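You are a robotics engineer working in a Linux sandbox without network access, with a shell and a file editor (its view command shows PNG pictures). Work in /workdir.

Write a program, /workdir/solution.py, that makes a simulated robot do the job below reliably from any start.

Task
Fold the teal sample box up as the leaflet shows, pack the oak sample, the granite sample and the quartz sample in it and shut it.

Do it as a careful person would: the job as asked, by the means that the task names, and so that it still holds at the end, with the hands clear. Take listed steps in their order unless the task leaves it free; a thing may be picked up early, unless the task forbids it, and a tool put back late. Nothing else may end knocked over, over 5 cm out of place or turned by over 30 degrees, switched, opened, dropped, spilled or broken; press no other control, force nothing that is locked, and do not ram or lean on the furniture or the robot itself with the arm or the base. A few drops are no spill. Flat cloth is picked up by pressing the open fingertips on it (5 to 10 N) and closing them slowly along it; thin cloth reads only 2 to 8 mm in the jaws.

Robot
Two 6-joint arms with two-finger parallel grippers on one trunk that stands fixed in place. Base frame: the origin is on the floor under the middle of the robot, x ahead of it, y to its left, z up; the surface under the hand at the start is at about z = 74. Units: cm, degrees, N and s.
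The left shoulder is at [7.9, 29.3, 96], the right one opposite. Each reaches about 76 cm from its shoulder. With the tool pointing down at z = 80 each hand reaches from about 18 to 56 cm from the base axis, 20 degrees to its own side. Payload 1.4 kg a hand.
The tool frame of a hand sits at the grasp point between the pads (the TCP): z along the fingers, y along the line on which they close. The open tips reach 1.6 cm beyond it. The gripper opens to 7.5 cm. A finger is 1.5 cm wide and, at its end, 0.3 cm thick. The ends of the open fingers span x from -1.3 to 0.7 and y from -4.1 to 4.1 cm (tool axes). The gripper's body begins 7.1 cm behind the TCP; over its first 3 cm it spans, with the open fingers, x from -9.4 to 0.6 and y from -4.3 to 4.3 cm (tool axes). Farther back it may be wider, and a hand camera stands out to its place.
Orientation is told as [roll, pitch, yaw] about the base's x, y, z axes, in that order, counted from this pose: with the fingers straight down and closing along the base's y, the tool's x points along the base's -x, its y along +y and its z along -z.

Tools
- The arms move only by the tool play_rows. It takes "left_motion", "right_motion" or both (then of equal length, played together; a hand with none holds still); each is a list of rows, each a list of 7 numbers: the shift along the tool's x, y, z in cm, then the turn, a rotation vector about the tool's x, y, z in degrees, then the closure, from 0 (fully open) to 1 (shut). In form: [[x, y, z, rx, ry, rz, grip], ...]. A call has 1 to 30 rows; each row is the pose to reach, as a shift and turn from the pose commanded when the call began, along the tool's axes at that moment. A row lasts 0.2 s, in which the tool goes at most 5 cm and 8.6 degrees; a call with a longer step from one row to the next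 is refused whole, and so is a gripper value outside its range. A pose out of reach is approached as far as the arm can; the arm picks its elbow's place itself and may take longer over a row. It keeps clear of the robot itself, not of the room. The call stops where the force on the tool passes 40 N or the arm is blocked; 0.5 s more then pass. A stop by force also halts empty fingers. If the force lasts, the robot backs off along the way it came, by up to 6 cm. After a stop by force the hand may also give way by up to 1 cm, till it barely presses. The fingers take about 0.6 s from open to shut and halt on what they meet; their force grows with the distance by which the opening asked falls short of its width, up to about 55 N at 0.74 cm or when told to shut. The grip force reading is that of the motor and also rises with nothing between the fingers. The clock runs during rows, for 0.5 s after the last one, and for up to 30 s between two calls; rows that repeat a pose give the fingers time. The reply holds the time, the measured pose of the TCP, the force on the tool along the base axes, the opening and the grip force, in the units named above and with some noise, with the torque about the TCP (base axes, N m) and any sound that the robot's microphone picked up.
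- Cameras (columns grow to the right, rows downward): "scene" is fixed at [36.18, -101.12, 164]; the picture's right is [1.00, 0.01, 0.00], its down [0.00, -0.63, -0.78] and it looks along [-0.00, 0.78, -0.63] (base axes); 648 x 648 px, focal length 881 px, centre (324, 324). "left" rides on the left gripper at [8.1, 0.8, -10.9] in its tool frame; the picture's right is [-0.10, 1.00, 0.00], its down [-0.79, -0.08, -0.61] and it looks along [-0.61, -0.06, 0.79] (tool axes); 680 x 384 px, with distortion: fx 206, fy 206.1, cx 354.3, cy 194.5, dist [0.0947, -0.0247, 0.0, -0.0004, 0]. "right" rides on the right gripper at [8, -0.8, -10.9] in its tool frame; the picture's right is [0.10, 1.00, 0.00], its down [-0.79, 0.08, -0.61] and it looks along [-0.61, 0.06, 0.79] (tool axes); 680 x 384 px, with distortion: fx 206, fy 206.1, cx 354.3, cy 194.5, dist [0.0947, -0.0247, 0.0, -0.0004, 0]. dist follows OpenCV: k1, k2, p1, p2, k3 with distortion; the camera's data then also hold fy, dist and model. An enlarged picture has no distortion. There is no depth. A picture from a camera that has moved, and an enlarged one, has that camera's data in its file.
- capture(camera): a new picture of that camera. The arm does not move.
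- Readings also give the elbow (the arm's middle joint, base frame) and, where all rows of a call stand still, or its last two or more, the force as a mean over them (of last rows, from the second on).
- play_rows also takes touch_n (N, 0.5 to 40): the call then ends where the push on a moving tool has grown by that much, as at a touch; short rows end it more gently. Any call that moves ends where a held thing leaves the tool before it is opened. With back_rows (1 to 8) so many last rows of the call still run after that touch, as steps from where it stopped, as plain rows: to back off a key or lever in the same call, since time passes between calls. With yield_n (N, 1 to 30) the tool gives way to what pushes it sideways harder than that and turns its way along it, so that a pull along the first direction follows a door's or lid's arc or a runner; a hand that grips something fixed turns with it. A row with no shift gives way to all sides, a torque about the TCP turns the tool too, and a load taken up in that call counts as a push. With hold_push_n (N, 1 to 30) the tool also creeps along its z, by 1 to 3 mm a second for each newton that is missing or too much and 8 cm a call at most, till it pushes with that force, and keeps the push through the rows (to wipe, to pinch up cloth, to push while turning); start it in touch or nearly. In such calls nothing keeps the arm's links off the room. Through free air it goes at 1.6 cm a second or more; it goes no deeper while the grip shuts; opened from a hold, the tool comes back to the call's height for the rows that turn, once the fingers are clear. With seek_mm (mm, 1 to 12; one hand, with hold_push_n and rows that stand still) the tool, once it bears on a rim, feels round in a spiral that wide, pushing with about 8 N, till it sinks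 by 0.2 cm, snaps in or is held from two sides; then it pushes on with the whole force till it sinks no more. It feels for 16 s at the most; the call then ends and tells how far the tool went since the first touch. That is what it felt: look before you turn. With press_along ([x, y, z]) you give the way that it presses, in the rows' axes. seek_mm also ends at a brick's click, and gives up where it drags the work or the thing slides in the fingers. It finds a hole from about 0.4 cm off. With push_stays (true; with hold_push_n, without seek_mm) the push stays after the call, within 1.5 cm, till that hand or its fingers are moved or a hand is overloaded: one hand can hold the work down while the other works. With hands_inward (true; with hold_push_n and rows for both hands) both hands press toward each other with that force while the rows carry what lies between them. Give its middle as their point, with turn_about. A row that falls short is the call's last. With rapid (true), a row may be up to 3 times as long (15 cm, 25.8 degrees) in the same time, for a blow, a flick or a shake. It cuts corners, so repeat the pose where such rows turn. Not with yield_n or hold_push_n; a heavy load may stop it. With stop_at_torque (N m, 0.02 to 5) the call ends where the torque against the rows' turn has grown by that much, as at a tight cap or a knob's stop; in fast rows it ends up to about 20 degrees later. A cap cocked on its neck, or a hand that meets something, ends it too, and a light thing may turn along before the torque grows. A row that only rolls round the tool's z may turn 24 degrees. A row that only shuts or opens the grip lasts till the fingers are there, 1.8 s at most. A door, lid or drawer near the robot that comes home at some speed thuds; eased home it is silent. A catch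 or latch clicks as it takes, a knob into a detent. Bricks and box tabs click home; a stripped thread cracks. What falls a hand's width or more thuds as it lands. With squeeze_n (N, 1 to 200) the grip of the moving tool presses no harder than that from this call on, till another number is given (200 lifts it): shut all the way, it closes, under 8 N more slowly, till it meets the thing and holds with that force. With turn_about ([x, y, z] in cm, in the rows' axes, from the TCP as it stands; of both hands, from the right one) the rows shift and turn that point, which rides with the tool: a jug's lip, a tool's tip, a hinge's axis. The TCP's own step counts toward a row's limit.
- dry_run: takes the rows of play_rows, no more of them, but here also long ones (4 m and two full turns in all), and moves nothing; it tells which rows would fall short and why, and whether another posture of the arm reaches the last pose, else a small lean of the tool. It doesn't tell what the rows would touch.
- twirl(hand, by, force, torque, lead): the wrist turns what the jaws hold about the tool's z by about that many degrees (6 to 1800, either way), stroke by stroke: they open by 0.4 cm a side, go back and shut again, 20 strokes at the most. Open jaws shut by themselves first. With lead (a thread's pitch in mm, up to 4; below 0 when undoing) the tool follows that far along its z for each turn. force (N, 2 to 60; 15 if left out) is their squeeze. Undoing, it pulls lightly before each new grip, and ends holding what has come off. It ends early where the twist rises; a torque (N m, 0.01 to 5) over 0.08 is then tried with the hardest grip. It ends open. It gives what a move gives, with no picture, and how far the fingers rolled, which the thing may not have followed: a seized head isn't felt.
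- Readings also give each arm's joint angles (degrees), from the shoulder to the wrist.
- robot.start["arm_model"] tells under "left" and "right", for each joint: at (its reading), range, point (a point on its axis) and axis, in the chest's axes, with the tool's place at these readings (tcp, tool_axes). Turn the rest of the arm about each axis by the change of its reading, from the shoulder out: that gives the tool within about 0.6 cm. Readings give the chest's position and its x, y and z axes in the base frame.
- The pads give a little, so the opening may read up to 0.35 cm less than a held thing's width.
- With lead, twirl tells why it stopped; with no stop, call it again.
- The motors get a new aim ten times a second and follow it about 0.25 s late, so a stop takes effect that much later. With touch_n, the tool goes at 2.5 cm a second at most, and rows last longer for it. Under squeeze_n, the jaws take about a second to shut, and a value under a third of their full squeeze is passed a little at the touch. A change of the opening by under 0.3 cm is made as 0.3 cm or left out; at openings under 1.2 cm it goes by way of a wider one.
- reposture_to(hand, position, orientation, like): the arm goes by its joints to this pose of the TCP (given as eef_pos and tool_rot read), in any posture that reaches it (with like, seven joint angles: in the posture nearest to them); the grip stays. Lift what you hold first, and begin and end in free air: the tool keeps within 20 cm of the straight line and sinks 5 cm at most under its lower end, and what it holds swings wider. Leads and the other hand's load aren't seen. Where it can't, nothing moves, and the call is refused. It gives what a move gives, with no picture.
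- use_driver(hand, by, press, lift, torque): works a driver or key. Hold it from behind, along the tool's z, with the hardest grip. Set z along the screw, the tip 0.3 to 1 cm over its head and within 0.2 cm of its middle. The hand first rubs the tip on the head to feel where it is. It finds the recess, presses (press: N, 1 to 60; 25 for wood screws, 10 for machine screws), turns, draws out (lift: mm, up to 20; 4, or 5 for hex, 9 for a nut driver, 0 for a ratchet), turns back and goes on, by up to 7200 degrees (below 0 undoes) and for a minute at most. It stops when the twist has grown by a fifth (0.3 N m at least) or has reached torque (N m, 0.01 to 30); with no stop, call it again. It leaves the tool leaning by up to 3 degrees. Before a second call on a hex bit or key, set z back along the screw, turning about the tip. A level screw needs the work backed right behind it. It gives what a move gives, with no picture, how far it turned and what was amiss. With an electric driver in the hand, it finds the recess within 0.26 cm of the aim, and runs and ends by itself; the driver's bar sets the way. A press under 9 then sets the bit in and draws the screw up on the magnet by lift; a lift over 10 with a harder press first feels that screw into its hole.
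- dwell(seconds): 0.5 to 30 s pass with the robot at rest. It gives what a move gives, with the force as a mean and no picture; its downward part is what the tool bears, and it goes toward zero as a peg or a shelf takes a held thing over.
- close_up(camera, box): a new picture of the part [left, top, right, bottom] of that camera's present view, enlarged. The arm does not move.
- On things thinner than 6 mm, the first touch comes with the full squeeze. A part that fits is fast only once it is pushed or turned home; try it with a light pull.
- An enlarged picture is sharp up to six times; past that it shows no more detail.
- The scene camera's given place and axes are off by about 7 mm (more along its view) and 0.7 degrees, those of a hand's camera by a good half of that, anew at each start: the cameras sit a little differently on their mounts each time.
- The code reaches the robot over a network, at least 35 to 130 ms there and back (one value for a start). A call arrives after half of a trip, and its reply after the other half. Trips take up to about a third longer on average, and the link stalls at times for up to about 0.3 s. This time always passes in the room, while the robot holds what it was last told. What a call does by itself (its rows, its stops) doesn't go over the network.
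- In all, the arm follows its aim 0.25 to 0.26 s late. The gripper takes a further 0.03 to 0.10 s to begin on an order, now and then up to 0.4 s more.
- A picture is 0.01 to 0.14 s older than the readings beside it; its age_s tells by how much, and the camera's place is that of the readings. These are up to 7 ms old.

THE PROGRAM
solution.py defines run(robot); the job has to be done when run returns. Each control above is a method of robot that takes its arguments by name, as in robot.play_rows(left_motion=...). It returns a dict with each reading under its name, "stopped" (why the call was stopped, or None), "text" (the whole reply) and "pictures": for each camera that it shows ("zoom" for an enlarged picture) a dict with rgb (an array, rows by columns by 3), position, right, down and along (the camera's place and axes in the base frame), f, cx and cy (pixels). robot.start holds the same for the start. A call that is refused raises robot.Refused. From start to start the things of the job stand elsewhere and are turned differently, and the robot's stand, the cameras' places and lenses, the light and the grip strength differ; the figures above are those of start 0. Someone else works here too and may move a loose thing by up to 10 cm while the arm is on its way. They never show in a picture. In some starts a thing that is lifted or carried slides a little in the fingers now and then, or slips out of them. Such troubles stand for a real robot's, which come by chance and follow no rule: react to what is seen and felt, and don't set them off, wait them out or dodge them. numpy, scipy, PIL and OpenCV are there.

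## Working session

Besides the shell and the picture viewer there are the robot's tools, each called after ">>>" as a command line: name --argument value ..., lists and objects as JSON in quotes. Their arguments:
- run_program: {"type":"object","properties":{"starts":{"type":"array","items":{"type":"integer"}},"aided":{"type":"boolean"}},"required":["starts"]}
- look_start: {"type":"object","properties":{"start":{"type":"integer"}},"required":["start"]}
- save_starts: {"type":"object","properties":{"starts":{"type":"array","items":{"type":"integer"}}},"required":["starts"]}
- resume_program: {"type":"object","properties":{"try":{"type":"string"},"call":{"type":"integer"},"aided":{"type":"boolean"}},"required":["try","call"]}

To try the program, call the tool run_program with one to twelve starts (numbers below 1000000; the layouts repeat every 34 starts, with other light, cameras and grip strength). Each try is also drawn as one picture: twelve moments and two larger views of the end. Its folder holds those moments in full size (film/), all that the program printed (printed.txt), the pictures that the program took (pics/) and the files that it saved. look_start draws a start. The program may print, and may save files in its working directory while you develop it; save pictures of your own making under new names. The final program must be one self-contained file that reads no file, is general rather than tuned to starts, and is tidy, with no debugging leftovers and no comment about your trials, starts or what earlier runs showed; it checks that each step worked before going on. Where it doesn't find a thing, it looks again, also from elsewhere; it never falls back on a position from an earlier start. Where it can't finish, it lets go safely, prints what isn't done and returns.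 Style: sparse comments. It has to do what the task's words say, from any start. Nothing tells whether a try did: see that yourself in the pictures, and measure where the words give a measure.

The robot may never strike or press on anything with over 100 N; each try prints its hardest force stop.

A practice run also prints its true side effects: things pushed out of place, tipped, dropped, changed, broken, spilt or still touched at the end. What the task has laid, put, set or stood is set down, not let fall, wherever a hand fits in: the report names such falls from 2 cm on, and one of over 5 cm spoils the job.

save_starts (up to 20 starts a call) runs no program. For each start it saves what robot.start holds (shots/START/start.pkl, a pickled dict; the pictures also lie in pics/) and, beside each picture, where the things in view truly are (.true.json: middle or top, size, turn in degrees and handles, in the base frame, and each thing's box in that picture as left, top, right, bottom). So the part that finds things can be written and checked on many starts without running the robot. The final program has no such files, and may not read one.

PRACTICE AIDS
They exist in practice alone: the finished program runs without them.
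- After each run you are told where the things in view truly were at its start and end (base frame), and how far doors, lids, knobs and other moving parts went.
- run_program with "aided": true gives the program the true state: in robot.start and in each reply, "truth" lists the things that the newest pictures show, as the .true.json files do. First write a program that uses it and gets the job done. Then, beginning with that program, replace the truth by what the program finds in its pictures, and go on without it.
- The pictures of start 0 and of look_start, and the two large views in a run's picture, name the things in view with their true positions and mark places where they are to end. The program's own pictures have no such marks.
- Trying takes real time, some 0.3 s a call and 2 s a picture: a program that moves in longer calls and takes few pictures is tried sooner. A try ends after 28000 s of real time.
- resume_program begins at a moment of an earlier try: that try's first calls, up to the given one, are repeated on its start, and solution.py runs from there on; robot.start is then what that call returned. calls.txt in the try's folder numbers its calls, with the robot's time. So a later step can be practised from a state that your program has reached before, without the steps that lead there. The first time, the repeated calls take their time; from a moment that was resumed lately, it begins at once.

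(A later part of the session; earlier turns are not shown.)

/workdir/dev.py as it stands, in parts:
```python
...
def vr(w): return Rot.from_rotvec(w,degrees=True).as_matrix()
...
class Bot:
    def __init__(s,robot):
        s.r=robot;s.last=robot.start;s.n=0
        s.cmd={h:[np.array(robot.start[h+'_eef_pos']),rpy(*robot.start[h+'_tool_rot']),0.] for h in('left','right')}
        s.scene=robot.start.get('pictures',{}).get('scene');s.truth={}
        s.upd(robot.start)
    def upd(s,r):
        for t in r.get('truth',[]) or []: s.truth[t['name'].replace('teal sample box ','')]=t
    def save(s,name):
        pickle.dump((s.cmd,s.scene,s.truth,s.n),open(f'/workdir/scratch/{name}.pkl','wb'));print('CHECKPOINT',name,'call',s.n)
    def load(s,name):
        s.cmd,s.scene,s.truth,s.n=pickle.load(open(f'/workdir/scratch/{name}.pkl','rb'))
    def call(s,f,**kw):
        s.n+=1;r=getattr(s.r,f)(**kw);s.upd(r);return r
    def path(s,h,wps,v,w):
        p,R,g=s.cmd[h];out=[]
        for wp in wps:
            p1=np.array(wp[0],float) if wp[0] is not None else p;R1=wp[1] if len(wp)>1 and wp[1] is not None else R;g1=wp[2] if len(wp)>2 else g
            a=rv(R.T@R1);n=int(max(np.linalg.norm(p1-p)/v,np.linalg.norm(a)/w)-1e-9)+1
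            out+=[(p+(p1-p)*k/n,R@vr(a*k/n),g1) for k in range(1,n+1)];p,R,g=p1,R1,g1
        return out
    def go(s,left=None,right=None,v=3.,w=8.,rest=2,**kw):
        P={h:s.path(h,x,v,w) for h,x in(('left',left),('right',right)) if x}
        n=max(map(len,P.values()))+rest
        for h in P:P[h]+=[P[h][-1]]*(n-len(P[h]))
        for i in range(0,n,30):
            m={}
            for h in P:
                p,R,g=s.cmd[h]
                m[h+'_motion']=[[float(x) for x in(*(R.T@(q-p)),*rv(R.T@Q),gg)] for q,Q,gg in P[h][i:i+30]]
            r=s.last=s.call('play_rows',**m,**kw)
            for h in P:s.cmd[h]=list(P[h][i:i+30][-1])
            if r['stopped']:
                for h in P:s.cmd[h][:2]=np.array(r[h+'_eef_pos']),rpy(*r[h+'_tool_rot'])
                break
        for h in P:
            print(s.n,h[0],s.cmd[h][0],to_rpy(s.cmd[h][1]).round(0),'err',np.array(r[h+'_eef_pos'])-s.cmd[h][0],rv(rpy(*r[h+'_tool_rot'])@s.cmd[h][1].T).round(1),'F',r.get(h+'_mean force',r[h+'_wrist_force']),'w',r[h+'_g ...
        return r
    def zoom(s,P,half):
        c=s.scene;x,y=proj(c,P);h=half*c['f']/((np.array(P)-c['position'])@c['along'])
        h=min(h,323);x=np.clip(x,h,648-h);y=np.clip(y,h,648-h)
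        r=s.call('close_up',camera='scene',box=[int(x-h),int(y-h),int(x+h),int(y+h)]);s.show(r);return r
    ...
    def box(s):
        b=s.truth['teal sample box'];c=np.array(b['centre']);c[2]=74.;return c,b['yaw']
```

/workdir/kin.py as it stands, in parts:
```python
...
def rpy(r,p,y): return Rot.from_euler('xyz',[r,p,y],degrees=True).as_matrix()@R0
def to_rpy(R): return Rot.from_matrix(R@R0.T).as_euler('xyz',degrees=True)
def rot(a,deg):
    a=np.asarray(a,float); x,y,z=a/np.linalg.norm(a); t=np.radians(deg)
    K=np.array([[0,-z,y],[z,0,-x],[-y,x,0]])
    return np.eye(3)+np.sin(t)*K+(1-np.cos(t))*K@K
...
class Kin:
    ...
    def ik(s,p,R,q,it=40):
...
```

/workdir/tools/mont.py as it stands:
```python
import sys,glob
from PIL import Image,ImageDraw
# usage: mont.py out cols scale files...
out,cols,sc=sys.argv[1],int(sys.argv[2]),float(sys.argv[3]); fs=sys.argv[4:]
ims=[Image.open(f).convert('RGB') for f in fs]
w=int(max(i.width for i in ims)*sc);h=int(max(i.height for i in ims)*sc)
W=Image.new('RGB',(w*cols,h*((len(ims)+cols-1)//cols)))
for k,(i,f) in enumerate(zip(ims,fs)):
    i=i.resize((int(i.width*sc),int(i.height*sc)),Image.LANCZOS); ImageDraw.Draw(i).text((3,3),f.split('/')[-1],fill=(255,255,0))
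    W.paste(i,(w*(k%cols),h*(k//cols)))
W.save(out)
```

View /workdir/scratch/a.png

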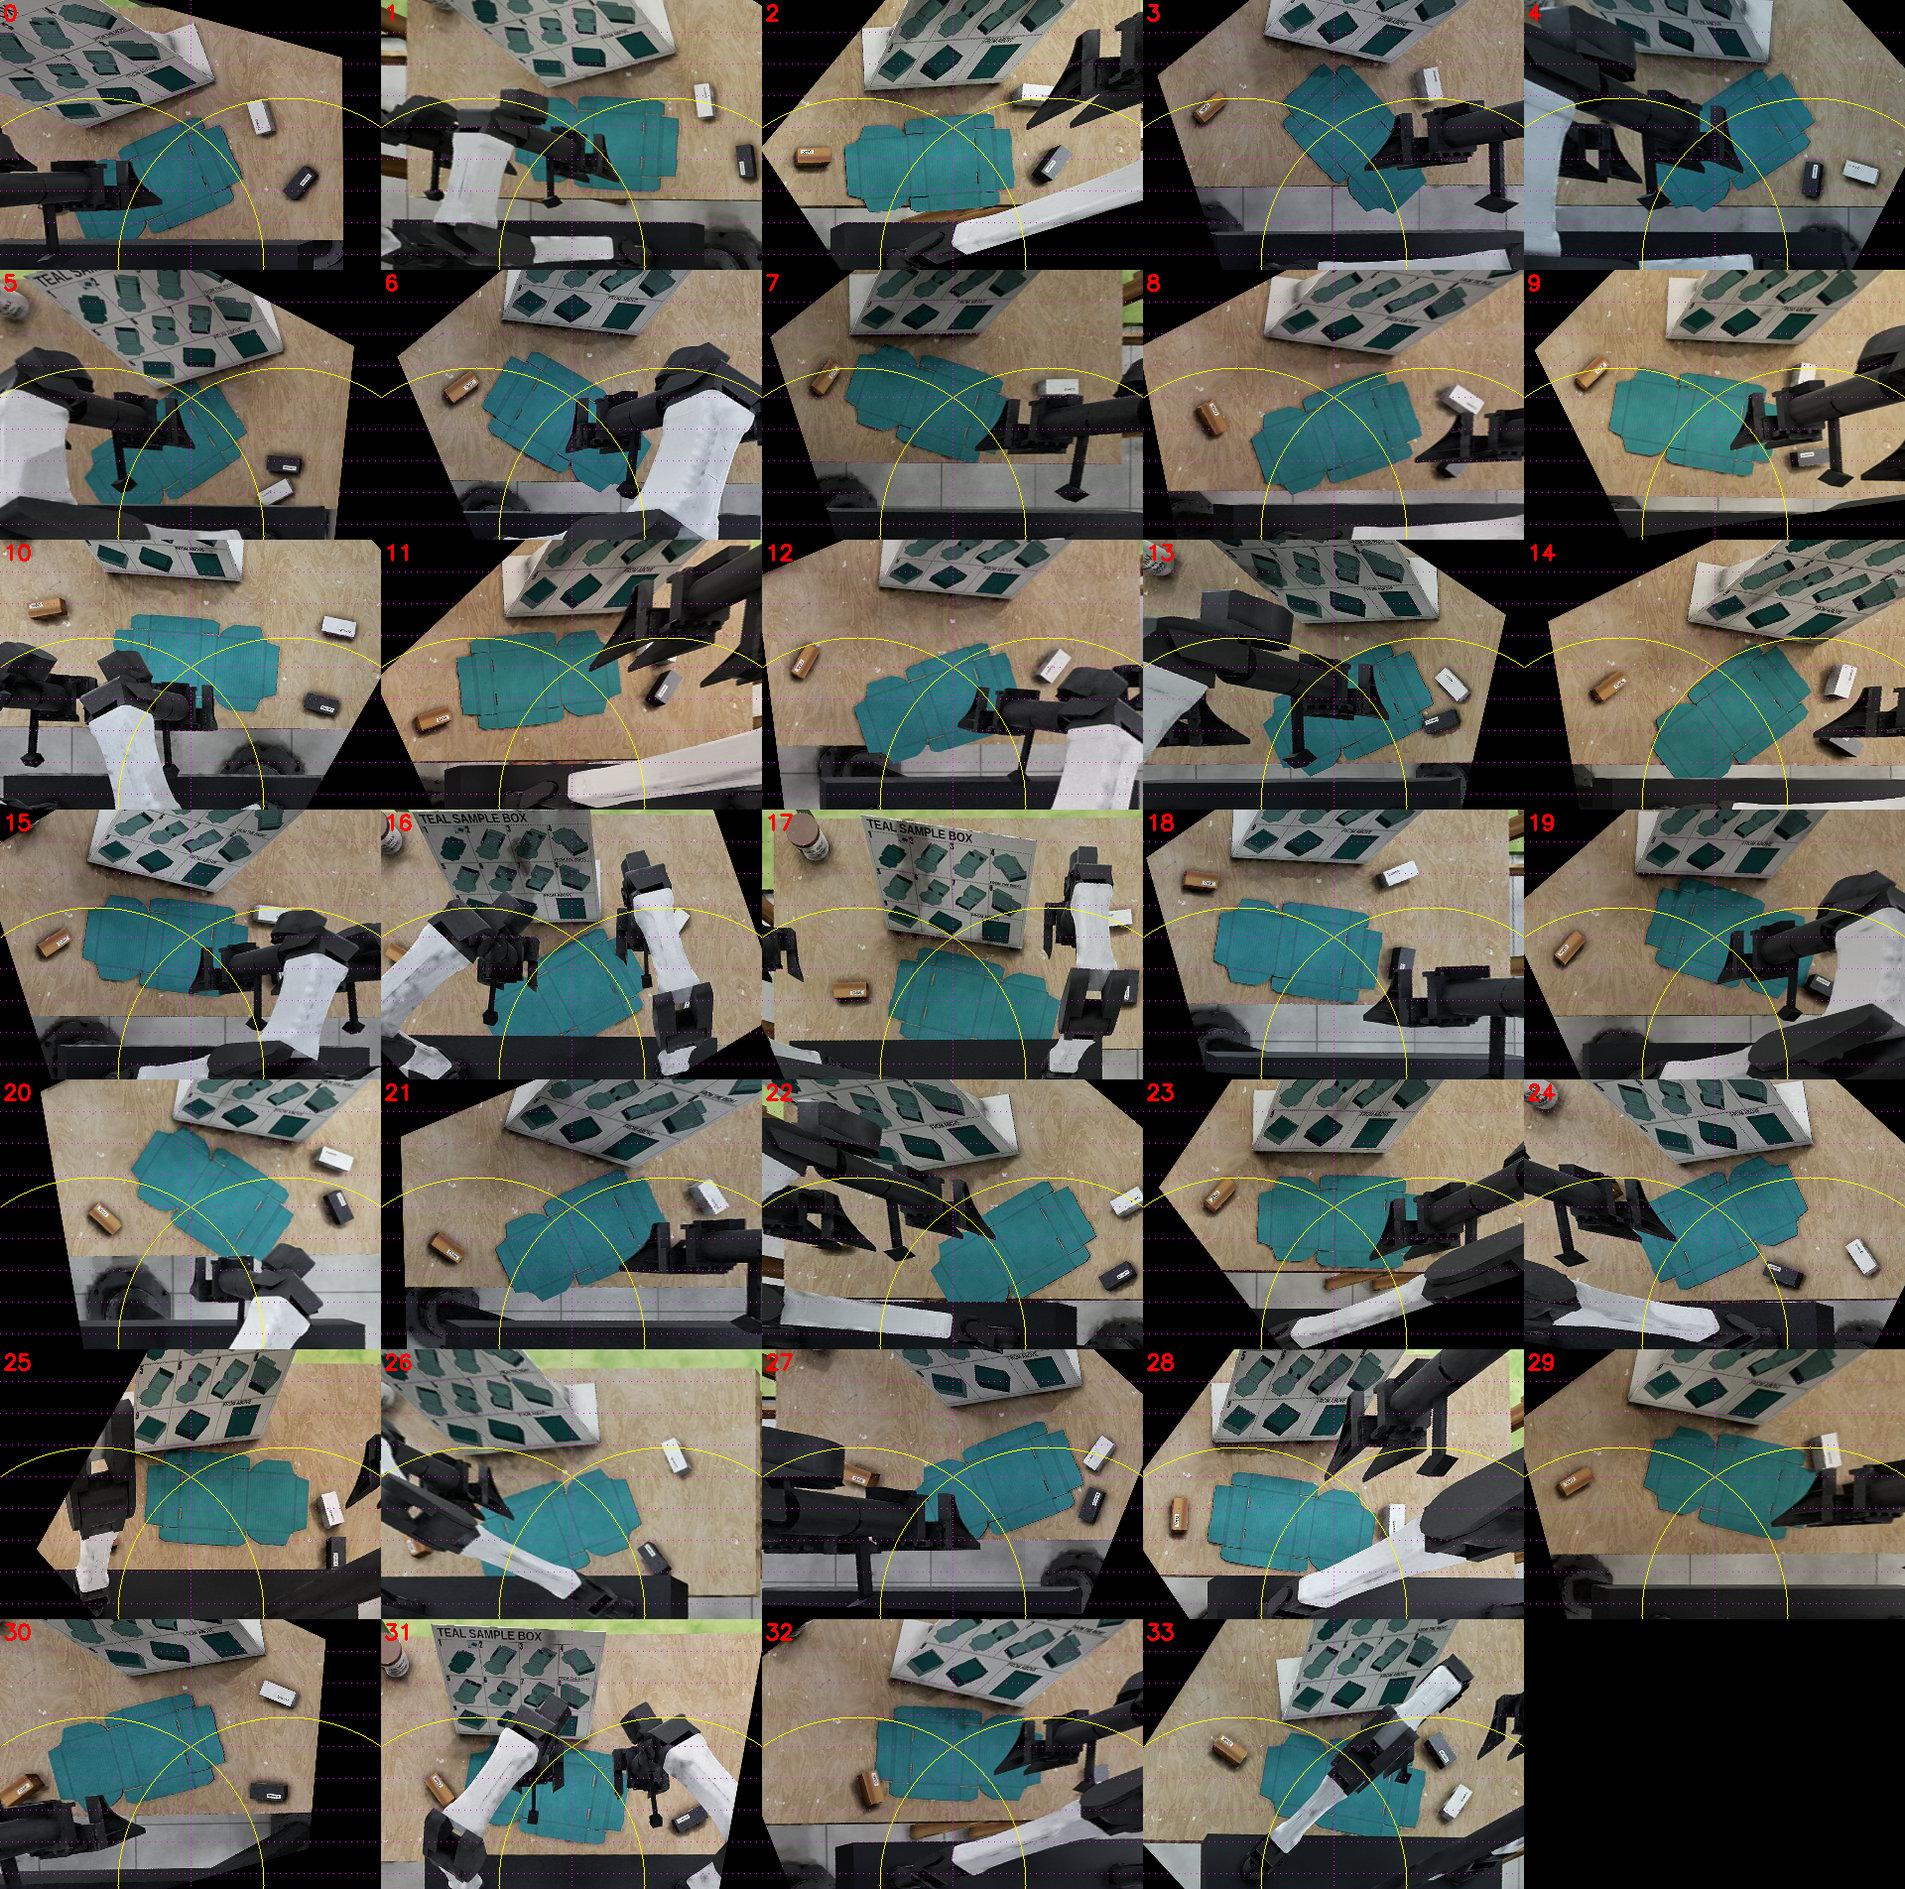

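```bash
cd /workdir
python3 - <<'E'
import re
s=open('/workdir/dev.py').read()
s=s.replace("        s.upd(robot.start)\n","        s.upd(robot.start)\n        m=pickle.load(open('/workdir/shots/0/start.pkl','rb'))['arm_model'];s.kin={h:Kin(m[h]) for h in m}\n")
s=s.replace("        n=max(map(len,P.values()))+rest\n","""        for h in P:
            q=np.array(s.last[h+'_joint angles'])[J]
            for p,R,g in P[h]:
                q,e=s.kin[h].ik(p,R,q)
                if e>.1: raise SystemExit(f'UNREACHABLE {h} {p} {to_rpy(R)} {q} {e} at call {s.n}')
        n=max(map(len,P.values()))+rest
""")
open('/workdir/dev.py','w').write(s)
E
cat > solution.py <<'E'
import sys,os;sys.path.insert(0,'/workdir')
from dev import *
def run(robot):
    b=Bot(robot)
    c,yaw=b.box();Rb=rot([0,0,1],yaw)
    def W(u,v,h,R,g=1,off=(0,0,1.6)): return (c+Rb@[u,v,h]-R@off,R,g)
    RL=Rb@rpy(-20,0,0);RR=Rb@rpy(10,-15,0)
    V=-5
    b.go(left=[W(-3,7,8,RL),W(-3,7,1,RL)],right=[W(16.5,V,12,RR),W(16.5,V,1.5,RR)])
    b.go(left=[W(-3,7,-1.5,RL)],right=[W(16.5,V,-.7,RR)],v=1)
    b.zoom(c+[8,0,2],14)
    b.go(right=[W(15.3,V,-.5,RR)],v=.5)
    b.go(right=[W(14.2,V,-.4,RR)],v=.5)
    b.zoom(c+[8,0,2],14)
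    b.go(right=[W(14,V,1.2,RR)],v=.3)
    b.zoom(c+[8,0,2],14)
    b.go(right=[W(13,V,2.8,RR)],v=.5)
    b.zoom(c+[8,0,2],14)
    b.save('e0')
    for u in [12,10.3,9,8]:
        b.go(right=[W(u,V,2.8,RR)],v=.5)
        b.zoom(c+[8,0,2],14)
        b.go(right=[W(16,V,2.8,RR)],v=1)
        b.zoom(c+[8,0,2],14)
    b.call('dwell',seconds=20)
    b.zoom(c+[8,0,2],14)
    b.save('e1')
E
```

```text
(no output)
```

>>> run_program --starts '[2]' --aided true

```text
start 2: the program crashed; ended at 0 s after 0 calls; force stops 0; side effects: none; picture: runs/009_start2/film.png
truly, at the start (base frame, cm): teal sample box middle [38.0, 2.9, 74.1], turned 4.0 degrees; oak sample middle [39.7, 46.0, 75.0], turned 92.0 degrees; teal sample box inside top [37.9, 3.1, 74.3], turned 4.0 degrees; granite sample middle [36.8, -26.3, 75.0], turned 143.0 degrees; quartz sample middle [57.8, -21.0, 75.0], turned -96.0 degrees; teal sample box left front ear middle [26.6, -8.6, 74.1], turned to -0.0 degrees (shut 90.0, open 0.0); teal sample box left back ear middle [25.2, 12.6, 74.1], turned to 0.0 degrees (shut 90.0, open 0.0); teal sample box back wall middle [37.2, 13.5, 74.1], turned to -0.0 degrees (shut 90.0, open 0.0); teal sample box inner wall middle [39.1, -13.2, 74.1], turned to -0.0 degrees (shut 90.0, open 0.0); teal sample box wall top middle [38.9, -10.4, 74.1], turned to -0.0 degrees (shut 90.0, open 0.0); teal sample box front wall middle [38.7, -7.7, 74.1], turned to -0.0 degrees (shut 90.0, open 0.0); teal sample box left side middle [25.9, 2.1, 74.1], turned to 0.0 degrees (shut 90.0, open 0.0); teal sample box left lid wing middle [25.4, 23.2, 74.1], turned to 0.0 degrees (shut 90.0, open 0.0); teal sample box lid middle [36.5, 23.6, 74.1],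 turned to 0.0 degrees (shut 90.0, open 0.0); teal sample box right back ear middle [49.3, 14.3, 74.1], turned to 0.0 degrees (shut 90.0, open 0.0); teal sample box right lid wing middle [47.6, 24.7, 74.1], turned to 0.0 degrees (shut 90.0, open 0.0)
truly, at the end (base frame, cm): teal sample box middle [38.0, 2.9, 74.1], turned 4.0 degrees; oak sample middle [39.7, 46.0, 75.0], turned 92.0 degrees; teal sample box inside top [37.9, 3.1, 74.3], turned 4.0 degrees; granite sample middle [36.8, -26.3, 75.0], turned 143.0 degrees; quartz sample middle [57.8, -21.0, 75.0], turned -96.0 degrees; teal sample box left front ear middle [26.6, -8.6, 74.1], turned to -0.0 degrees (shut 90.0, open 0.0); teal sample box left back ear middle [25.2, 12.6, 74.1], turned to 0.0 degrees (shut 90.0, open 0.0); teal sample box back wall middle [37.2, 13.5, 74.1], turned to -0.0 degrees (shut 90.0, open 0.0); teal sample box inner wall middle [39.1, -13.2, 74.1], turned to -0.0 degrees (shut 90.0, open 0.0); teal sample box wall top middle [38.9, -10.4, 74.1], turned to -0.0 degrees (shut 90.0, open 0.0); teal sample box front wall middle [38.7, -7.7, 74.1], turned to -0.0 degrees (shut 90.0, open 0.0); teal sample box left side middle [25.9, 2.1, 74.1], turned to 0.0 degrees (shut 90.0, open 0.0); teal sample box left lid wing middle [25.4, 23.2, 74.1], turned to 0.0 degrees (shut 90.0, open 0.0); teal sample box lid middle [36.5, 23.6, 74.1], turned to 0.0 degrees (shut 90.0, open 0.0); teal sample box right back ear middle [49.3, 14.3, 74.1], turned to 0.0 degrees (shut 90.0, open 0.0); teal sample box right lid wing middle [47.6, 24.7, 74.1], turned to 0.0 degrees (shut 90.0, open 0.0)
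truly, parts that move: teal sample box left front ear turns from 90 (shut) to 0 (open) degrees: -0 at the start, -0 to -0 on the way, -0 at the end; teal sample box left back ear turns from 90 (shut) to 0 (open) degrees: 0 at the start, 0 to 0 on the way, 0 at the end; teal sample box back wall turns from 90 (shut) to 0 (open) degrees: -0 at the start, -0 to -0 on the way, -0 at the end; teal sample box inner wall turns from 90 (shut) to 0 (open) degrees: -0 at the start, -0 to -0 on the way, -0 at the end; teal sample box wall top turns from 90 (shut) to 0 (open) degrees: -0 at the start, -0 to -0 on the way, -0 at the end; teal sample box front wall turns from 90 (shut) to 0 (open) degrees: -0 at the start, -0 to -0 on the way, -0 at the end; teal sample box left side turns from 90 (shut) to 0 (open) degrees: 0 at the start, 0 to 0 on the way, 0 at the end; teal sample box left lid wing turns from 90 (shut) to 0 (open) degrees: 0 at the start, 0 to 0 on the way, 0 at the end
UNREACHABLE right [54.42 -1.24 87.52] [ 10. -15.   4.] [28.01 65.9  28.25 67.55 86.85 23.26] 1.5484504567145794 at call 0
```

```bash
cd /workdir; cat > mock.py <<'E'
import sys,runpy,json
from dev import *
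class Mock:
    def __init__(s,n):
        s.start=pickle.load(open(f'/workdir/shots/{n}/start.pkl','rb'))
        s.start['truth']=[t for c in('scene','left','right') for t in json.load(open(f'/workdir/shots/{n}/pics/000_{c}.true.json'))['things']]
        s.r=dict(s.start);s.k={h:Kin(s.start['arm_model'][h]) for h in('left','right')}
    def play_rows(s,**kw):
        for h in s.k:
            m=kw.get(h+'_motion')
            if m:
                p=np.array(s.r[h+'_eef_pos']);R=rpy(*s.r[h+'_tool_rot']);q=np.array(s.r[h+'_joint angles'])[J]
                for row in m:
                    p1=p+R@row[:3];R1=R@vr(row[3:6]);q,e=s.k[h].ik(p1,R1,q)
                s.r[h+'_eef_pos']=list(p1);s.r[h+'_tool_rot']=list(to_rpy(R1));s.r[h+'_joint angles']=list(np.insert(q,2,0))
        return dict(s.r)
    def __getattr__(s,n): return lambda **k: dict(s.r)
import io,contextlib
buf=io.StringIO()
try:
    with contextlib.redirect_stdout(buf): runpy.run_path('solution.py')['run'](Mock(int(sys.argv[1])))
    print('mock ok')
except SystemExit as e: print(e)
E
sed -i 's/rpy(10,-15,0)/rpy(10,-15,-25)/; s/W(16.5,V,12,RR)/W(12,V,8,RR)/' solution.py; python3 mock.py 2
```

```text
mock ok
```

>>> run_program --starts '[2]' --aided true

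```text
start 2: the program ran to its end; ended at 58 s after 28 calls; force stops 0; side effects: sample box is still touched; picture: runs/010_start2/film.png
truly, at the start (base frame, cm): teal sample box middle [38.0, 2.9, 74.1], turned 4.0 degrees; oak sample middle [39.7, 46.0, 75.0], turned 92.0 degrees; teal sample box inside top [37.9, 3.1, 74.3], turned 4.0 degrees; granite sample middle [36.8, -26.3, 75.0], turned 143.0 degrees; quartz sample middle [57.8, -21.0, 75.0], turned -96.0 degrees; teal sample box left front ear middle [26.6, -8.6, 74.1], turned to -0.0 degrees (shut 90.0, open 0.0); teal sample box left back ear middle [25.2, 12.6, 74.1], turned to 0.0 degrees (shut 90.0, open 0.0); teal sample box back wall middle [37.2, 13.5, 74.1], turned to -0.0 degrees (shut 90.0, open 0.0); teal sample box inner wall middle [39.1, -13.2, 74.1], turned to -0.0 degrees (shut 90.0, open 0.0); teal sample box wall top middle [38.9, -10.4, 74.1], turned to -0.0 degrees (shut 90.0, open 0.0); teal sample box front wall middle [38.7, -7.7, 74.1], turned to -0.0 degrees (shut 90.0, open 0.0); teal sample box left side middle [25.9, 2.1, 74.1], turned to 0.0 degrees (shut 90.0, open 0.0); teal sample box left lid wing middle [25.4, 23.2, 74.1], turned to 0.0 degrees (shut 90.0, open 0.0); teal sample box lid middle [36.5, 23.6, 74.1], turned to 0.0 degrees (shut 90.0, open 0.0); teal sample box right back ear middle [49.3, 14.3, 74.1], turned to 0.0 degrees (shut 90.0, open 0.0); teal sample box right lid wing middle [47.6, 24.7, 74.1], turned to 0.0 degrees (shut 90.0, open 0.0)
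truly, at the end (base frame, cm): teal sample box middle [37.9, 2.7, 74.1], turned 4.0 degrees; oak sample middle [39.7, 46.0, 75.0], turned 92.0 degrees; teal sample box inside top [37.9, 2.9, 74.3], turned 4.0 degrees; granite sample middle [36.8, -26.3, 75.0], turned 143.0 degrees; quartz sample middle [57.8, -21.0, 75.0], turned -96.0 degrees; teal sample box back wall middle [37.3, 13.3, 74.1], turned to 0.0 degrees (shut 90.0, open 0.0); teal sample box right side middle [50.0, 3.5, 74.2], turned to 0.0 degrees (shut 90.0, open 0.0); teal sample box right front ear middle [50.7, -7.3, 74.2], turned to 0.0 degrees (shut 90.0, open 0.0); teal sample box left back ear middle [25.2, 12.5, 74.2], turned to 0.0 degrees (shut 90.0, open 0.0); teal sample box left side middle [25.8, 1.9, 74.2], turned to 0.0 degrees (shut 90.0, open 0.0); teal sample box lid middle [36.6, 23.4, 74.2], turned to -0.0 degrees (shut 90.0, open 0.0); teal sample box right back ear middle [49.3, 14.0, 74.2], turned to 0.0 degrees (shut 90.0, open 0.0); teal sample box left lid wing middle [25.5, 23.0, 74.1], turned to 0.0 degrees (shut 90.0, open 0.0); teal sample box front wall middle [38.6, -7.9, 74.2], turned to -0.0 degrees (shut 90.0, open 0.0); teal sample box wall top middle [38.8, -10.7, 74.2], turned to -0.0 degrees (shut 90.0, open 0.0); sample box leaflet middle [71.2, 9.0, 87.3], turned -87.0 degrees
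truly, parts that move: teal sample box left front ear turns from 90 (shut) to 0 (open) degrees: -0 at the start, -0 to -0 on the way, -0 at the end; teal sample box left back ear turns from 90 (shut) to 0 (open) degrees: 0 at the start, 0 to 0 on the way, 0 at the end; teal sample box back wall turns from 90 (shut) to 0 (open) degrees: -0 at the start, -0 to -0 on the way, 0 at the end; teal sample box inner wall turns from 90 (shut) to 0 (open) degrees: -0 at the start, -0 to -0 on the way, -0 at the end; teal sample box wall top turns from 90 (shut) to 0 (open) degrees: -0 at the start, -0 to -0 on the way, -0 at the end; teal sample box front wall turns from 90 (shut) to 0 (open) degrees: -0 at the start, -0 to -0 on the way, -0 at the end; teal sample box left side turns from 90 (shut) to 0 (open) degrees: 0 at the start, 0 to 0 on the way, 0 at the end; teal sample box left lid wing turns from 90 (shut) to 0 (open) degrees: 0 at the start, 0 to 0 on the way, 0 at the end
1 l [34.48 10.22 76.5 ] [-20.   0.   4.] err [ 0.2  -0.04  0.37] [ 0.1 -0.6  0. ] F [0.32, -0.05, 0.5] w 0.0  
1 r [54.33 -1.05 77.02] [ 10. -15. -21.] err [-0.27  0.2   0.77] [ 0.4  0.  -0.3] F [-1.85, -1.09, 0.01] w 0.0  
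2 l [34.48 10.22 74.  ] [-20.   0.   4.] err [ 0.19 -0.19  1.4 ] [-0.8 -0.1  0.1] F [-0.82, 2.24, 7.72] w 0.0  
2 r [54.33 -1.05 74.82] [ 10. -15. -21.] err [0.   0.34 1.  ] [ 0.6 -0.3 -0.3] F [-0.58, -0.24, 0.2] w 0.0  
   pic 3 ([38.0, 2.9, 74.1], 4.0, 0) {}
4 r [53.13 -1.13 75.02] [ 10. -15. -21.] err [0.91 0.44 0.33] [ 1.3 -1.6 -0.2] F [2.77, 1.46, 1.66] w 0.0  
5 r [52.03 -1.21 75.12] [ 10. -15. -21.] err [1.3 0.3 0.2] [ 1.6 -2.  -0.3] F [3.32, 1.02, 0.87] w 0.0  
   pic 6 ([38.0, 2.9, 74.1], 4.0, 0) {}
7 r [51.83 -1.22 76.72] [ 10. -15. -21.] err [ 0.21 -0.31 -0.91] [-0.   0.2 -0.2] F [1.56, 0.69, -0.71] w 0.0  
   pic 8 ([37.9, 2.8, 74.1], 4.0, 0) {}
9 r [50.84 -1.29 78.32] [ 10. -15. -21.] err [ 0.06 -0.22 -0.86] [-0.2  0.5  0.3] F [2.14, 0.91, -0.38] w 0.0  
   pic 10 ([37.9, 2.8, 74.1], 4.0, 0) {}
CHECKPOINT e0 call 10
11 r [49.84 -1.36 78.32] [ 10. -15. -21.] err [-0.24 -0.37 -0.9 ] [-0.6  1.3  0.3] F [2.28, 0.84, -0.41] w 0.0  
   pic 12 ([37.9, 2.8, 74.1], 4.0, 0) {}
13 r [53.83 -1.08 78.32] [ 10. -15. -21.] err [-0.03  0.08  0.62] [ 0.3 -0.4 -0.4] F [-2.48, -1.11, 0.04] w 0.0  
   pic 14 ([37.9, 2.8, 74.1], 4.0, 0) {}
15 r [48.14 -1.48 78.32] [ 10. -15. -21.] err [-0.23 -0.23 -0.82] [-0.4  1.3  0.4] F [1.76, 1.01, -0.65] w 0.0  
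   pic 16 ([37.9, 2.8, 74.1], 4.0, 0) {}
17 r [53.83 -1.08 78.32] [ 10. -15. -21.] err [0.07 0.22 0.66] [ 0.3 -0.6 -0.4] F [-1.94, -1.16, 0.37] w 0.0  
   pic 18 ([37.9, 2.8, 74.1], 4.0, 0) {}
19 r [46.85 -1.57 78.32] [ 10. -15. -21.] err [-0.25 -0.28 -0.84] [-0.4  1.3  0.4] F [1.76, 1.07, -0.47] w 0.0  
   pic 20 ([37.9, 2.8, 74.1], 4.0, 0) {}
21 r [53.83 -1.08 78.32] [ 10. -15. -21.] err [-0.07  0.17  0.59] [ 0.2 -0.6 -0.4] F [-2.66, -1.51, 0.11] w 0.0  
   pic 22 ([37.9, 2.8, 74.1], 4.0, 0) {}
23 r [45.85 -1.64 78.32] [ 10. -15. -21.] err [-0.18 -0.22 -0.79] [-0.4  1.3  0.4] F [1.29, 0.71, -0.14] w 0.0  
   pic 24 ([37.9, 2.8, 74.1], 4.0, 0) {}
25 r [53.83 -1.08 78.32] [ 10. -15. -21.] err [0.04 0.16 0.53] [ 0.1 -0.7 -0.4] F [-2.09, -1.04, 0.07] w 0.0  
   pic 26 ([37.9, 2.8, 74.1], 4.0, 0) {}
   pic 28 ([37.9, 2.7, 74.1], 4.0, 0) {}
CHECKPOINT e1 call 28
```

```bash
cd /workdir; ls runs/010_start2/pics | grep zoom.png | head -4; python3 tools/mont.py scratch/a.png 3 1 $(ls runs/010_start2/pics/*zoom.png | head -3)
```

```text
004_zoom.png
007_zoom.png
010_zoom.png
012_zoom.png
```

View /workdir/scratch/a.png

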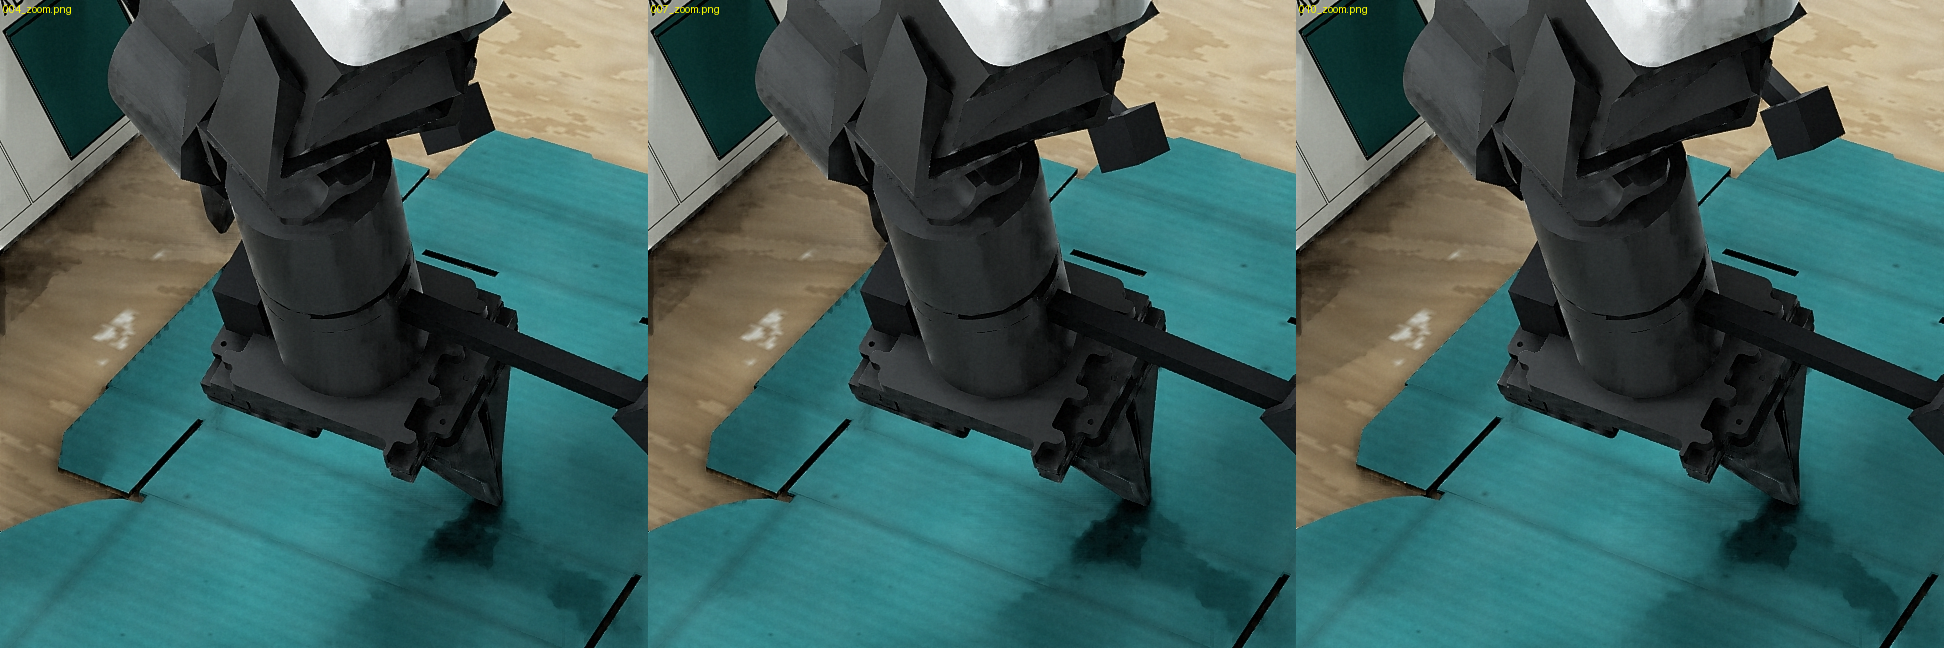

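```bash
cd /workdir; python3 - <<'E'
s=open('/workdir/dev.py').read()
s=s.replace("        for h in P:\n            print(","        for h in P:\n            with open('log.pkl','ab') as f: pickle.dump((h,s.cmd[h],{k:v for k,v in r.items() if k.startswith(h)}),f)\n        for h in P:\n            if not s.quiet: print(")
s=s.replace("s.n=0\n","s.n=0;s.quiet=False\n",1)
open('/workdir/dev.py','w').write(s)
E
cat > solution.py <<'E'
import sys,os;sys.path.insert(0,'/workdir')
from dev import *
def run(robot):
    b=Bot(robot)
    c,yaw=b.box();Rb=rot([0,0,1],yaw)
    def W(u,v,h,R,g=1,off=(0,0,1.6)): return (c+Rb@[u,v,h]-R@off,R,g)
    RR=Rb@rpy(25,0,0)
    b.go(left=[W(0,36,14,Rb@rpy(0,0,0))],right=[W(0,21,8,RR),W(0,21,1,RR)])
    b.go(right=[W(0,21,-2.5,RR)],v=1)
    b.save('e0')
    for g,roll,push in [(1,-20,3),(0,-8,3),(1,-40,4),(0,-25,4)]:
        R=Rb@rpy(roll,0,0);off=(0,0.25 if g==1 else 3.75,1.6) if g==0 else (0,-.25,1.6)
        X=lambda v,h:W(0,v,h,R,g,off)
        b.quiet=True
        b.go(left=[X(34.5,4),X(34.5,1)])
        b.go(left=[X(34,-.7)],v=1)
        b.quiet=False
        b.go(left=[X(32.4-push,-.5)],v=.5)
        b.zoom(c+Rb@[0,31,2],9)
        b.call('close_up',camera='left',box=[250,100,460,260])
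        b.go(left=[X(32.4-push,1.0)],v=.25)
        b.zoom(c+Rb@[0,31,2],9)
        b.go(left=[X(32.4-push,2.5)],v=.25)
        b.zoom(c+Rb@[0,31,2],9)
        if b.truth['lid flap']['now']>10: break
        b.go(left=[X(34.5,4)])
    b.quiet=True
    for v in [30,28.7,27.5,26.5,25.5]:
        b.go(left=[X(v,2.3)],v=.5)
        b.zoom(c+Rb@[0,31,2],9)
        b.go(left=[X(34,2.3)],v=1)
        b.zoom(c+Rb@[0,31,2],9)
    b.call('dwell',seconds=20)
    b.zoom(c+Rb@[0,31,2],9)
    b.save('e1')
E
python3 mock.py 8
```

```text
mock ok
```

>>> run_program --starts '[8]' --aided true

```text
start 8: the program ran to its end; ended at 107 s after 64 calls; force stops 0; side effects: sample box lid is still touched; picture: runs/011_start8/film.png
truly, at the start (base frame, cm): teal sample box middle [39.7, -6.2, 74.1], turned 19.0 degrees; oak sample middle [42.5, 39.8, 75.0], turned 29.0 degrees; teal sample box inside top [39.6, -6.1, 74.3], turned 19.0 degrees; granite sample middle [29.1, -35.7, 75.0], turned -39.0 degrees; quartz sample middle [47.7, -37.5, 75.0], turned -124.0 degrees; teal sample box left front ear middle [31.7, -20.3, 74.1], turned to -0.0 degrees (shut 90.0, open 0.0); teal sample box left back ear middle [24.8, -0.2, 74.1], turned to 0.0 degrees (shut 90.0, open 0.0); teal sample box left lid wing middle [22.4, 10.1, 74.1], turned to 0.0 degrees (shut 90.0, open 0.0); teal sample box back wall middle [36.2, 3.8, 74.1], turned to -0.0 degrees (shut 90.0, open 0.0); teal sample box wall top middle [44.0, -18.9, 74.1], turned to -0.0 degrees (shut 90.0, open 0.0); teal sample box front wall middle [43.1, -16.3, 74.1], turned to -0.0 degrees (shut 90.0, open 0.0); teal sample box inner wall middle [44.9, -21.5, 74.1], turned to -0.0 degrees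 (shut 90.0, open 0.0); teal sample box lid middle [33.0, 13.4, 74.1], turned to 0.0 degrees (shut 90.0, open 0.0); teal sample box left side middle [28.2, -10.2, 74.1], turned to 0.0 degrees (shut 90.0, open 0.0); teal sample box lid flap middle [29.8, 22.5, 74.1], turned to 0.0 degrees (shut 90.0, open 0.0); teal sample box right back ear middle [47.7, 7.7, 74.1], turned to 0.0 degrees (shut 90.0, open 0.0)
truly, at the end (base frame, cm): teal sample box middle [39.9, -6.2, 74.2], turned 19.0 degrees; oak sample middle [42.5, 39.8, 75.0], turned 29.0 degrees; teal sample box inside top [39.8, -6.1, 74.3], turned 19.0 degrees; granite sample middle [29.1, -35.7, 75.0], turned -39.0 degrees; quartz sample middle [47.7, -37.5, 75.0], turned -124.0 degrees; teal sample box lid middle [33.3, 13.4, 74.1], turned to 0.0 degrees (shut 90.0, open 0.0); teal sample box lid flap middle [30.2, 22.6, 74.2], turned to 0.6 degrees (shut 90.0, open 0.0); teal sample box right lid wing middle [43.7, 17.2, 74.2], turned to 0.0 degrees (shut 90.0, open 0.0); teal sample box back wall middle [36.5, 3.8, 74.2], turned to -0.0 degrees (shut 90.0, open 0.0); teal sample box left lid wing middle [22.7, 10.2, 74.2], turned to 0.0 degrees (shut 90.0, open 0.0); teal sample box right back ear middle [48.0, 7.6, 74.2], turned to -0.0 degrees (shut 90.0, open 0.0); teal sample box left back ear middle [25.0, -0.1, 74.2], turned to -0.0 degrees (shut 90.0, open 0.0); teal sample box right side middle [51.4, -2.4, 74.2], turned to 0.0 degrees (shut 90.0, open 0.0); teal sample box left side middle [28.4, -10.1, 74.2], turned to 0.0 degrees (shut 90.0, open 0.0); teal sample box front wall middle [43.2, -16.3, 74.2], turned to 0.0 degrees (shut 90.0, open 0.0); teal sample box right front ear middle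 [54.8, -12.6, 74.2], turned to 0.0 degrees (shut 90.0, open 0.0)
truly, parts that move: teal sample box left front ear turns from 90 (shut) to 0 (open) degrees: -0 at the start, -0 to -0 on the way, -0 at the end; teal sample box left back ear turns from 90 (shut) to 0 (open) degrees: 0 at the start, 0 to 0 on the way, -0 at the end; teal sample box left lid wing turns from 90 (shut) to 0 (open) degrees: 0 at the start, 0 to 0 on the way, 0 at the end; teal sample box back wall turns from 90 (shut) to 0 (open) degrees: -0 at the start, -0 to -0 on the way, -0 at the end; teal sample box wall top turns from 90 (shut) to 0 (open) degrees: -0 at the start, -0 to -0 on the way, -0 at the end; teal sample box front wall turns from 90 (shut) to 0 (open) degrees: -0 at the start, -0 to -0 on the way, 0 at the end; teal sample box inner wall turns from 90 (shut) to 0 (open) degrees: -0 at the start, -0 to -0 on the way, -0 at the end; teal sample box lid turns from 90 (shut) to 0 (open) degrees: 0 at the start, 0 to 0 on the way, 0 at the end
 18.3  75.61] [-8.  0. 19.] err [-1.    2.41  0.07] [ 5.3  1.7 -0.3] F [-1.43, 5.85, 3.71] w 7.5  
   pic 16 ([39.7, -6.1, 74.2], 19.0, 0) {}
18 l [31.26 18.3  77.11] [-8.  0. 19.] err [-0.97  2.39 -1.03] [ 5.5  1.9 -0.4] F [-0.2, 6.16, -1.83] w 7.5  
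   pic 19 ([39.7, -6.1, 74.2], 19.0, 0) {'lid flap': 4.8}
20 l [31.26 18.3  78.61] [-8.  0. 19.] err [-1.08  1.02 -1.13] [2.7 2.5 0.9] F [1.44, 1.89, -4.58] w 7.47  
   pic 21 ([39.7, -6.0, 74.2], 19.0, 0) {'lid flap': 0.6}
22 l [29.6  23.12 80.11] [-8.  0. 19.] err [ 0.44  0.01 -0.22] [ 0.6 -0.1  0.2] F [0.75, -0.16, -0.25] w 7.49  
25 l [30.06 21.81 74.56] [-40.  -0.  19.] err [-0.25  0.54  3.75] [-0.4  0.4  0.1] F [0.46, 0.68, -0.56] w 0.0  
   pic 26 ([39.7, -5.9, 74.2], 19.0, 0) {'lid flap': 0.6}
28 l [30.06 21.81 76.06] [-40.  -0.  19.] err [-0.45  0.52  3.7 ] [-0.4  0.6  0.2] F [0.08, -0.03, -0.85] w 0.0  
   pic 29 ([39.7, -5.9, 74.2], 19.0, 0) {'lid flap': 0.6}
30 l [30.06 21.81 77.56] [-40.  -0.  19.] err [-0.49  0.51  3.67] [-0.4  0.6  0.2] F [-0.38, -0.21, -0.57] w 0.0  
   pic 31 ([39.7, -5.9, 74.2], 19.0, 0) {'lid flap': 0.6}
32 l [28.07 27.57 79.06] [-40.  -0.  19.] err [-0.41  0.55  3.54] [0.2 0.8 0.1] F [-0.25, -0.36, -0.31] w 0.0  
35 l [31.34 18.08 76.53] [-25.   0.  19.] err [-0.59  0.66  4.09] [-0.3  0.4 -0.2] F [-0.84, 0.29, 0.4] w 7.49  
   pic 36 ([39.7, -5.9, 74.2], 19.0, 0) {'lid flap': 0.6}
38 l [31.34 18.08 78.03] [-25.   0.  19.] err [-0.55  0.61  3.59] [-0.2  0.9 -0.1] F [0.08, 0.23, -0.73] w 7.49  
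   pic 39 ([39.7, -5.9, 74.2], 19.0, 0) {'lid flap': 0.6}
40 l [31.34 18.08 79.53] [-25.   0.  19.] err [-0.56  0.51  3.62] [-0.2  0.8 -0.2] F [0.03, 0.23, -0.56] w 7.49  
   pic 41 ([39.7, -5.9, 74.2], 19.0, 0) {'lid flap': 0.6}
42 l [29.35 23.85 81.03] [-25.   0.  19.] err [0.13 0.59 3.81] [0.8 0.1 0.2] F [1.35, -0.06, -0.29] w 7.49  
   pic 44 ([39.7, -5.9, 74.2], 19.0, 0) {'lid flap': 0.6}
   pic 46 ([39.7, -5.9, 74.2], 19.0, 0) {'lid flap': 0.6}
   pic 48 ([39.7, -5.9, 74.2], 19.0, 0) {'lid flap': 0.6}
   pic 50 ([39.7, -5.9, 74.2], 19.0, 0) {'lid flap': 0.6}
   pic 52 ([39.7, -5.9, 74.2], 19.0, 0) {'lid flap': 0.6}
   pic 54 ([39.7, -5.9, 74.2], 19.0, 0) {'lid flap': 0.6}
   pic 56 ([39.8, -6.0, 74.2], 19.0, 0) {'lid flap': 0.6}
   pic 58 ([39.8, -6.0, 74.2], 19.0, 0) {'lid flap': 0.6}
   pic 60 ([39.9, -6.3, 74.2], 19.0, 0) {'lid flap': 0.6}
   pic 62 ([39.9, -6.3, 74.2], 19.0, 0) {'lid flap': 0.6}
   pic 64 ([39.9, -6.2, 74.2], 19.0, 0) {'lid flap': 0.6}
CHECKPOINT e1 call 64
```

```bash
cd /workdir; head -24 runs/011_start8/printed.txt; python3 tools/mont.py scratch/a.png 4 .75 $(ls runs/011_start8/pics/*zoom.png | head -8)
```

```text
1 l [27.98 27.84 89.6 ] [ 0.  0. 19.] err [ 0.09  0.14 -0.06] [ 0.7  0.5 -0. ] F [1.02, 0.09, 0.03] w 0.0  
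1 r [33.08 13.02 76.45] [25.  0. 19.] err [ 0.34 -0.05  0.96] [ 0.2 -1.  -0. ] F [0.27, -0.09, 0.17] w 0.0  
2 r [33.08 13.02 72.95] [25.  0. 19.] err [0.46 0.33 2.81] [ 1.4 -0.5  0.1] F [-0.96, -3.88, 6.46] w 0.0  
CHECKPOINT e0 call 2
5 l [29.87 22.34 74.92] [-20.   0.  19.] err [-1.23  4.31  0.48] [10.2  3.2  0.2] F [-3.39, 17.59, 24.6] w 0.0  
   pic 6 ([39.7, -6.0, 74.2], 19.0, 0) {}
8 l [29.87 22.34 76.42] [-20.   0.  19.] err [-0.95  2.42 -0.8 ] [7.1 2.3 0. ] F [-1.0, 5.49, 0.5] w 0.0  
   pic 9 ([39.7, -6.1, 74.2], 19.0, 0) {}
10 l [29.87 22.34 77.92] [-20.   0.  19.] err [-0.33  0.39 -0.49] [ 1.   0.7 -0.2] F [-0.01, -0.28, -0.62] w 0.0  
   pic 11 ([39.7, -6.1, 74.2], 19.0, 0) {}
12 l [28.21 27.16 79.42] [-20.   0.  19.] err [ 0.24  0.06 -0.09] [0.7 0.1 0.2] F [0.84, 0.03, -0.51] w 0.0  
15 l [31.26 18.3  75.61] [-8.  0. 19.] err [-1.    2.41  0.07] [ 5.3  1.7 -0.3] F [-1.43, 5.85, 3.71] w 7.5  
   pic 16 ([39.7, -6.1, 74.2], 19.0, 0) {}
18 l [31.26 18.3  77.11] [-8.  0. 19.] err [-0.97  2.39 -1.03] [ 5.5  1.9 -0.4] F [-0.2, 6.16, -1.83] w 7.5  
   pic 19 ([39.7, -6.1, 74.2], 19.0, 0) {'lid flap': 4.8}
20 l [31.26 18.3  78.61] [-8.  0. 19.] err [-1.08  1.02 -1.13] [2.7 2.5 0.9] F [1.44, 1.89, -4.58] w 7.47  
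   pic 21 ([39.7, -6.0, 74.2], 19.0, 0) {'lid flap': 0.6}
22 l [29.6  23.12 80.11] [-8.  0. 19.] err [ 0.44  0.01 -0.22] [ 0.6 -0.1  0.2] F [0.75, -0.16, -0.25] w 7.49  
25 l [30.06 21.81 74.56] [-40.  -0.  19.] err [-0.25  0.54  3.75] [-0.4  0.4  0.1] F [0.46, 0.68, -0.56] w 0.0  
   pic 26 ([39.7, -5.9, 74.2], 19.0, 0) {'lid flap': 0.6}
28 l [30.06 21.81 76.06] [-40.  -0.  19.] err [-0.45  0.52  3.7 ] [-0.4  0.6  0.2] F [0.08, -0.03, -0.85] w 0.0  
   pic 29 ([39.7, -5.9, 74.2], 19.0, 0) {'lid flap': 0.6}
30 l [30.06 21.81 77.56] [-40.  -0.  19.] err [-0.49  0.51  3.67] [-0.4  0.6  0.2] F [-0.38, -0.21, -0.57] w 0.0  
   pic 31 ([39.7, -5.9, 74.2], 19.0, 0) {'lid flap': 0.6}
```

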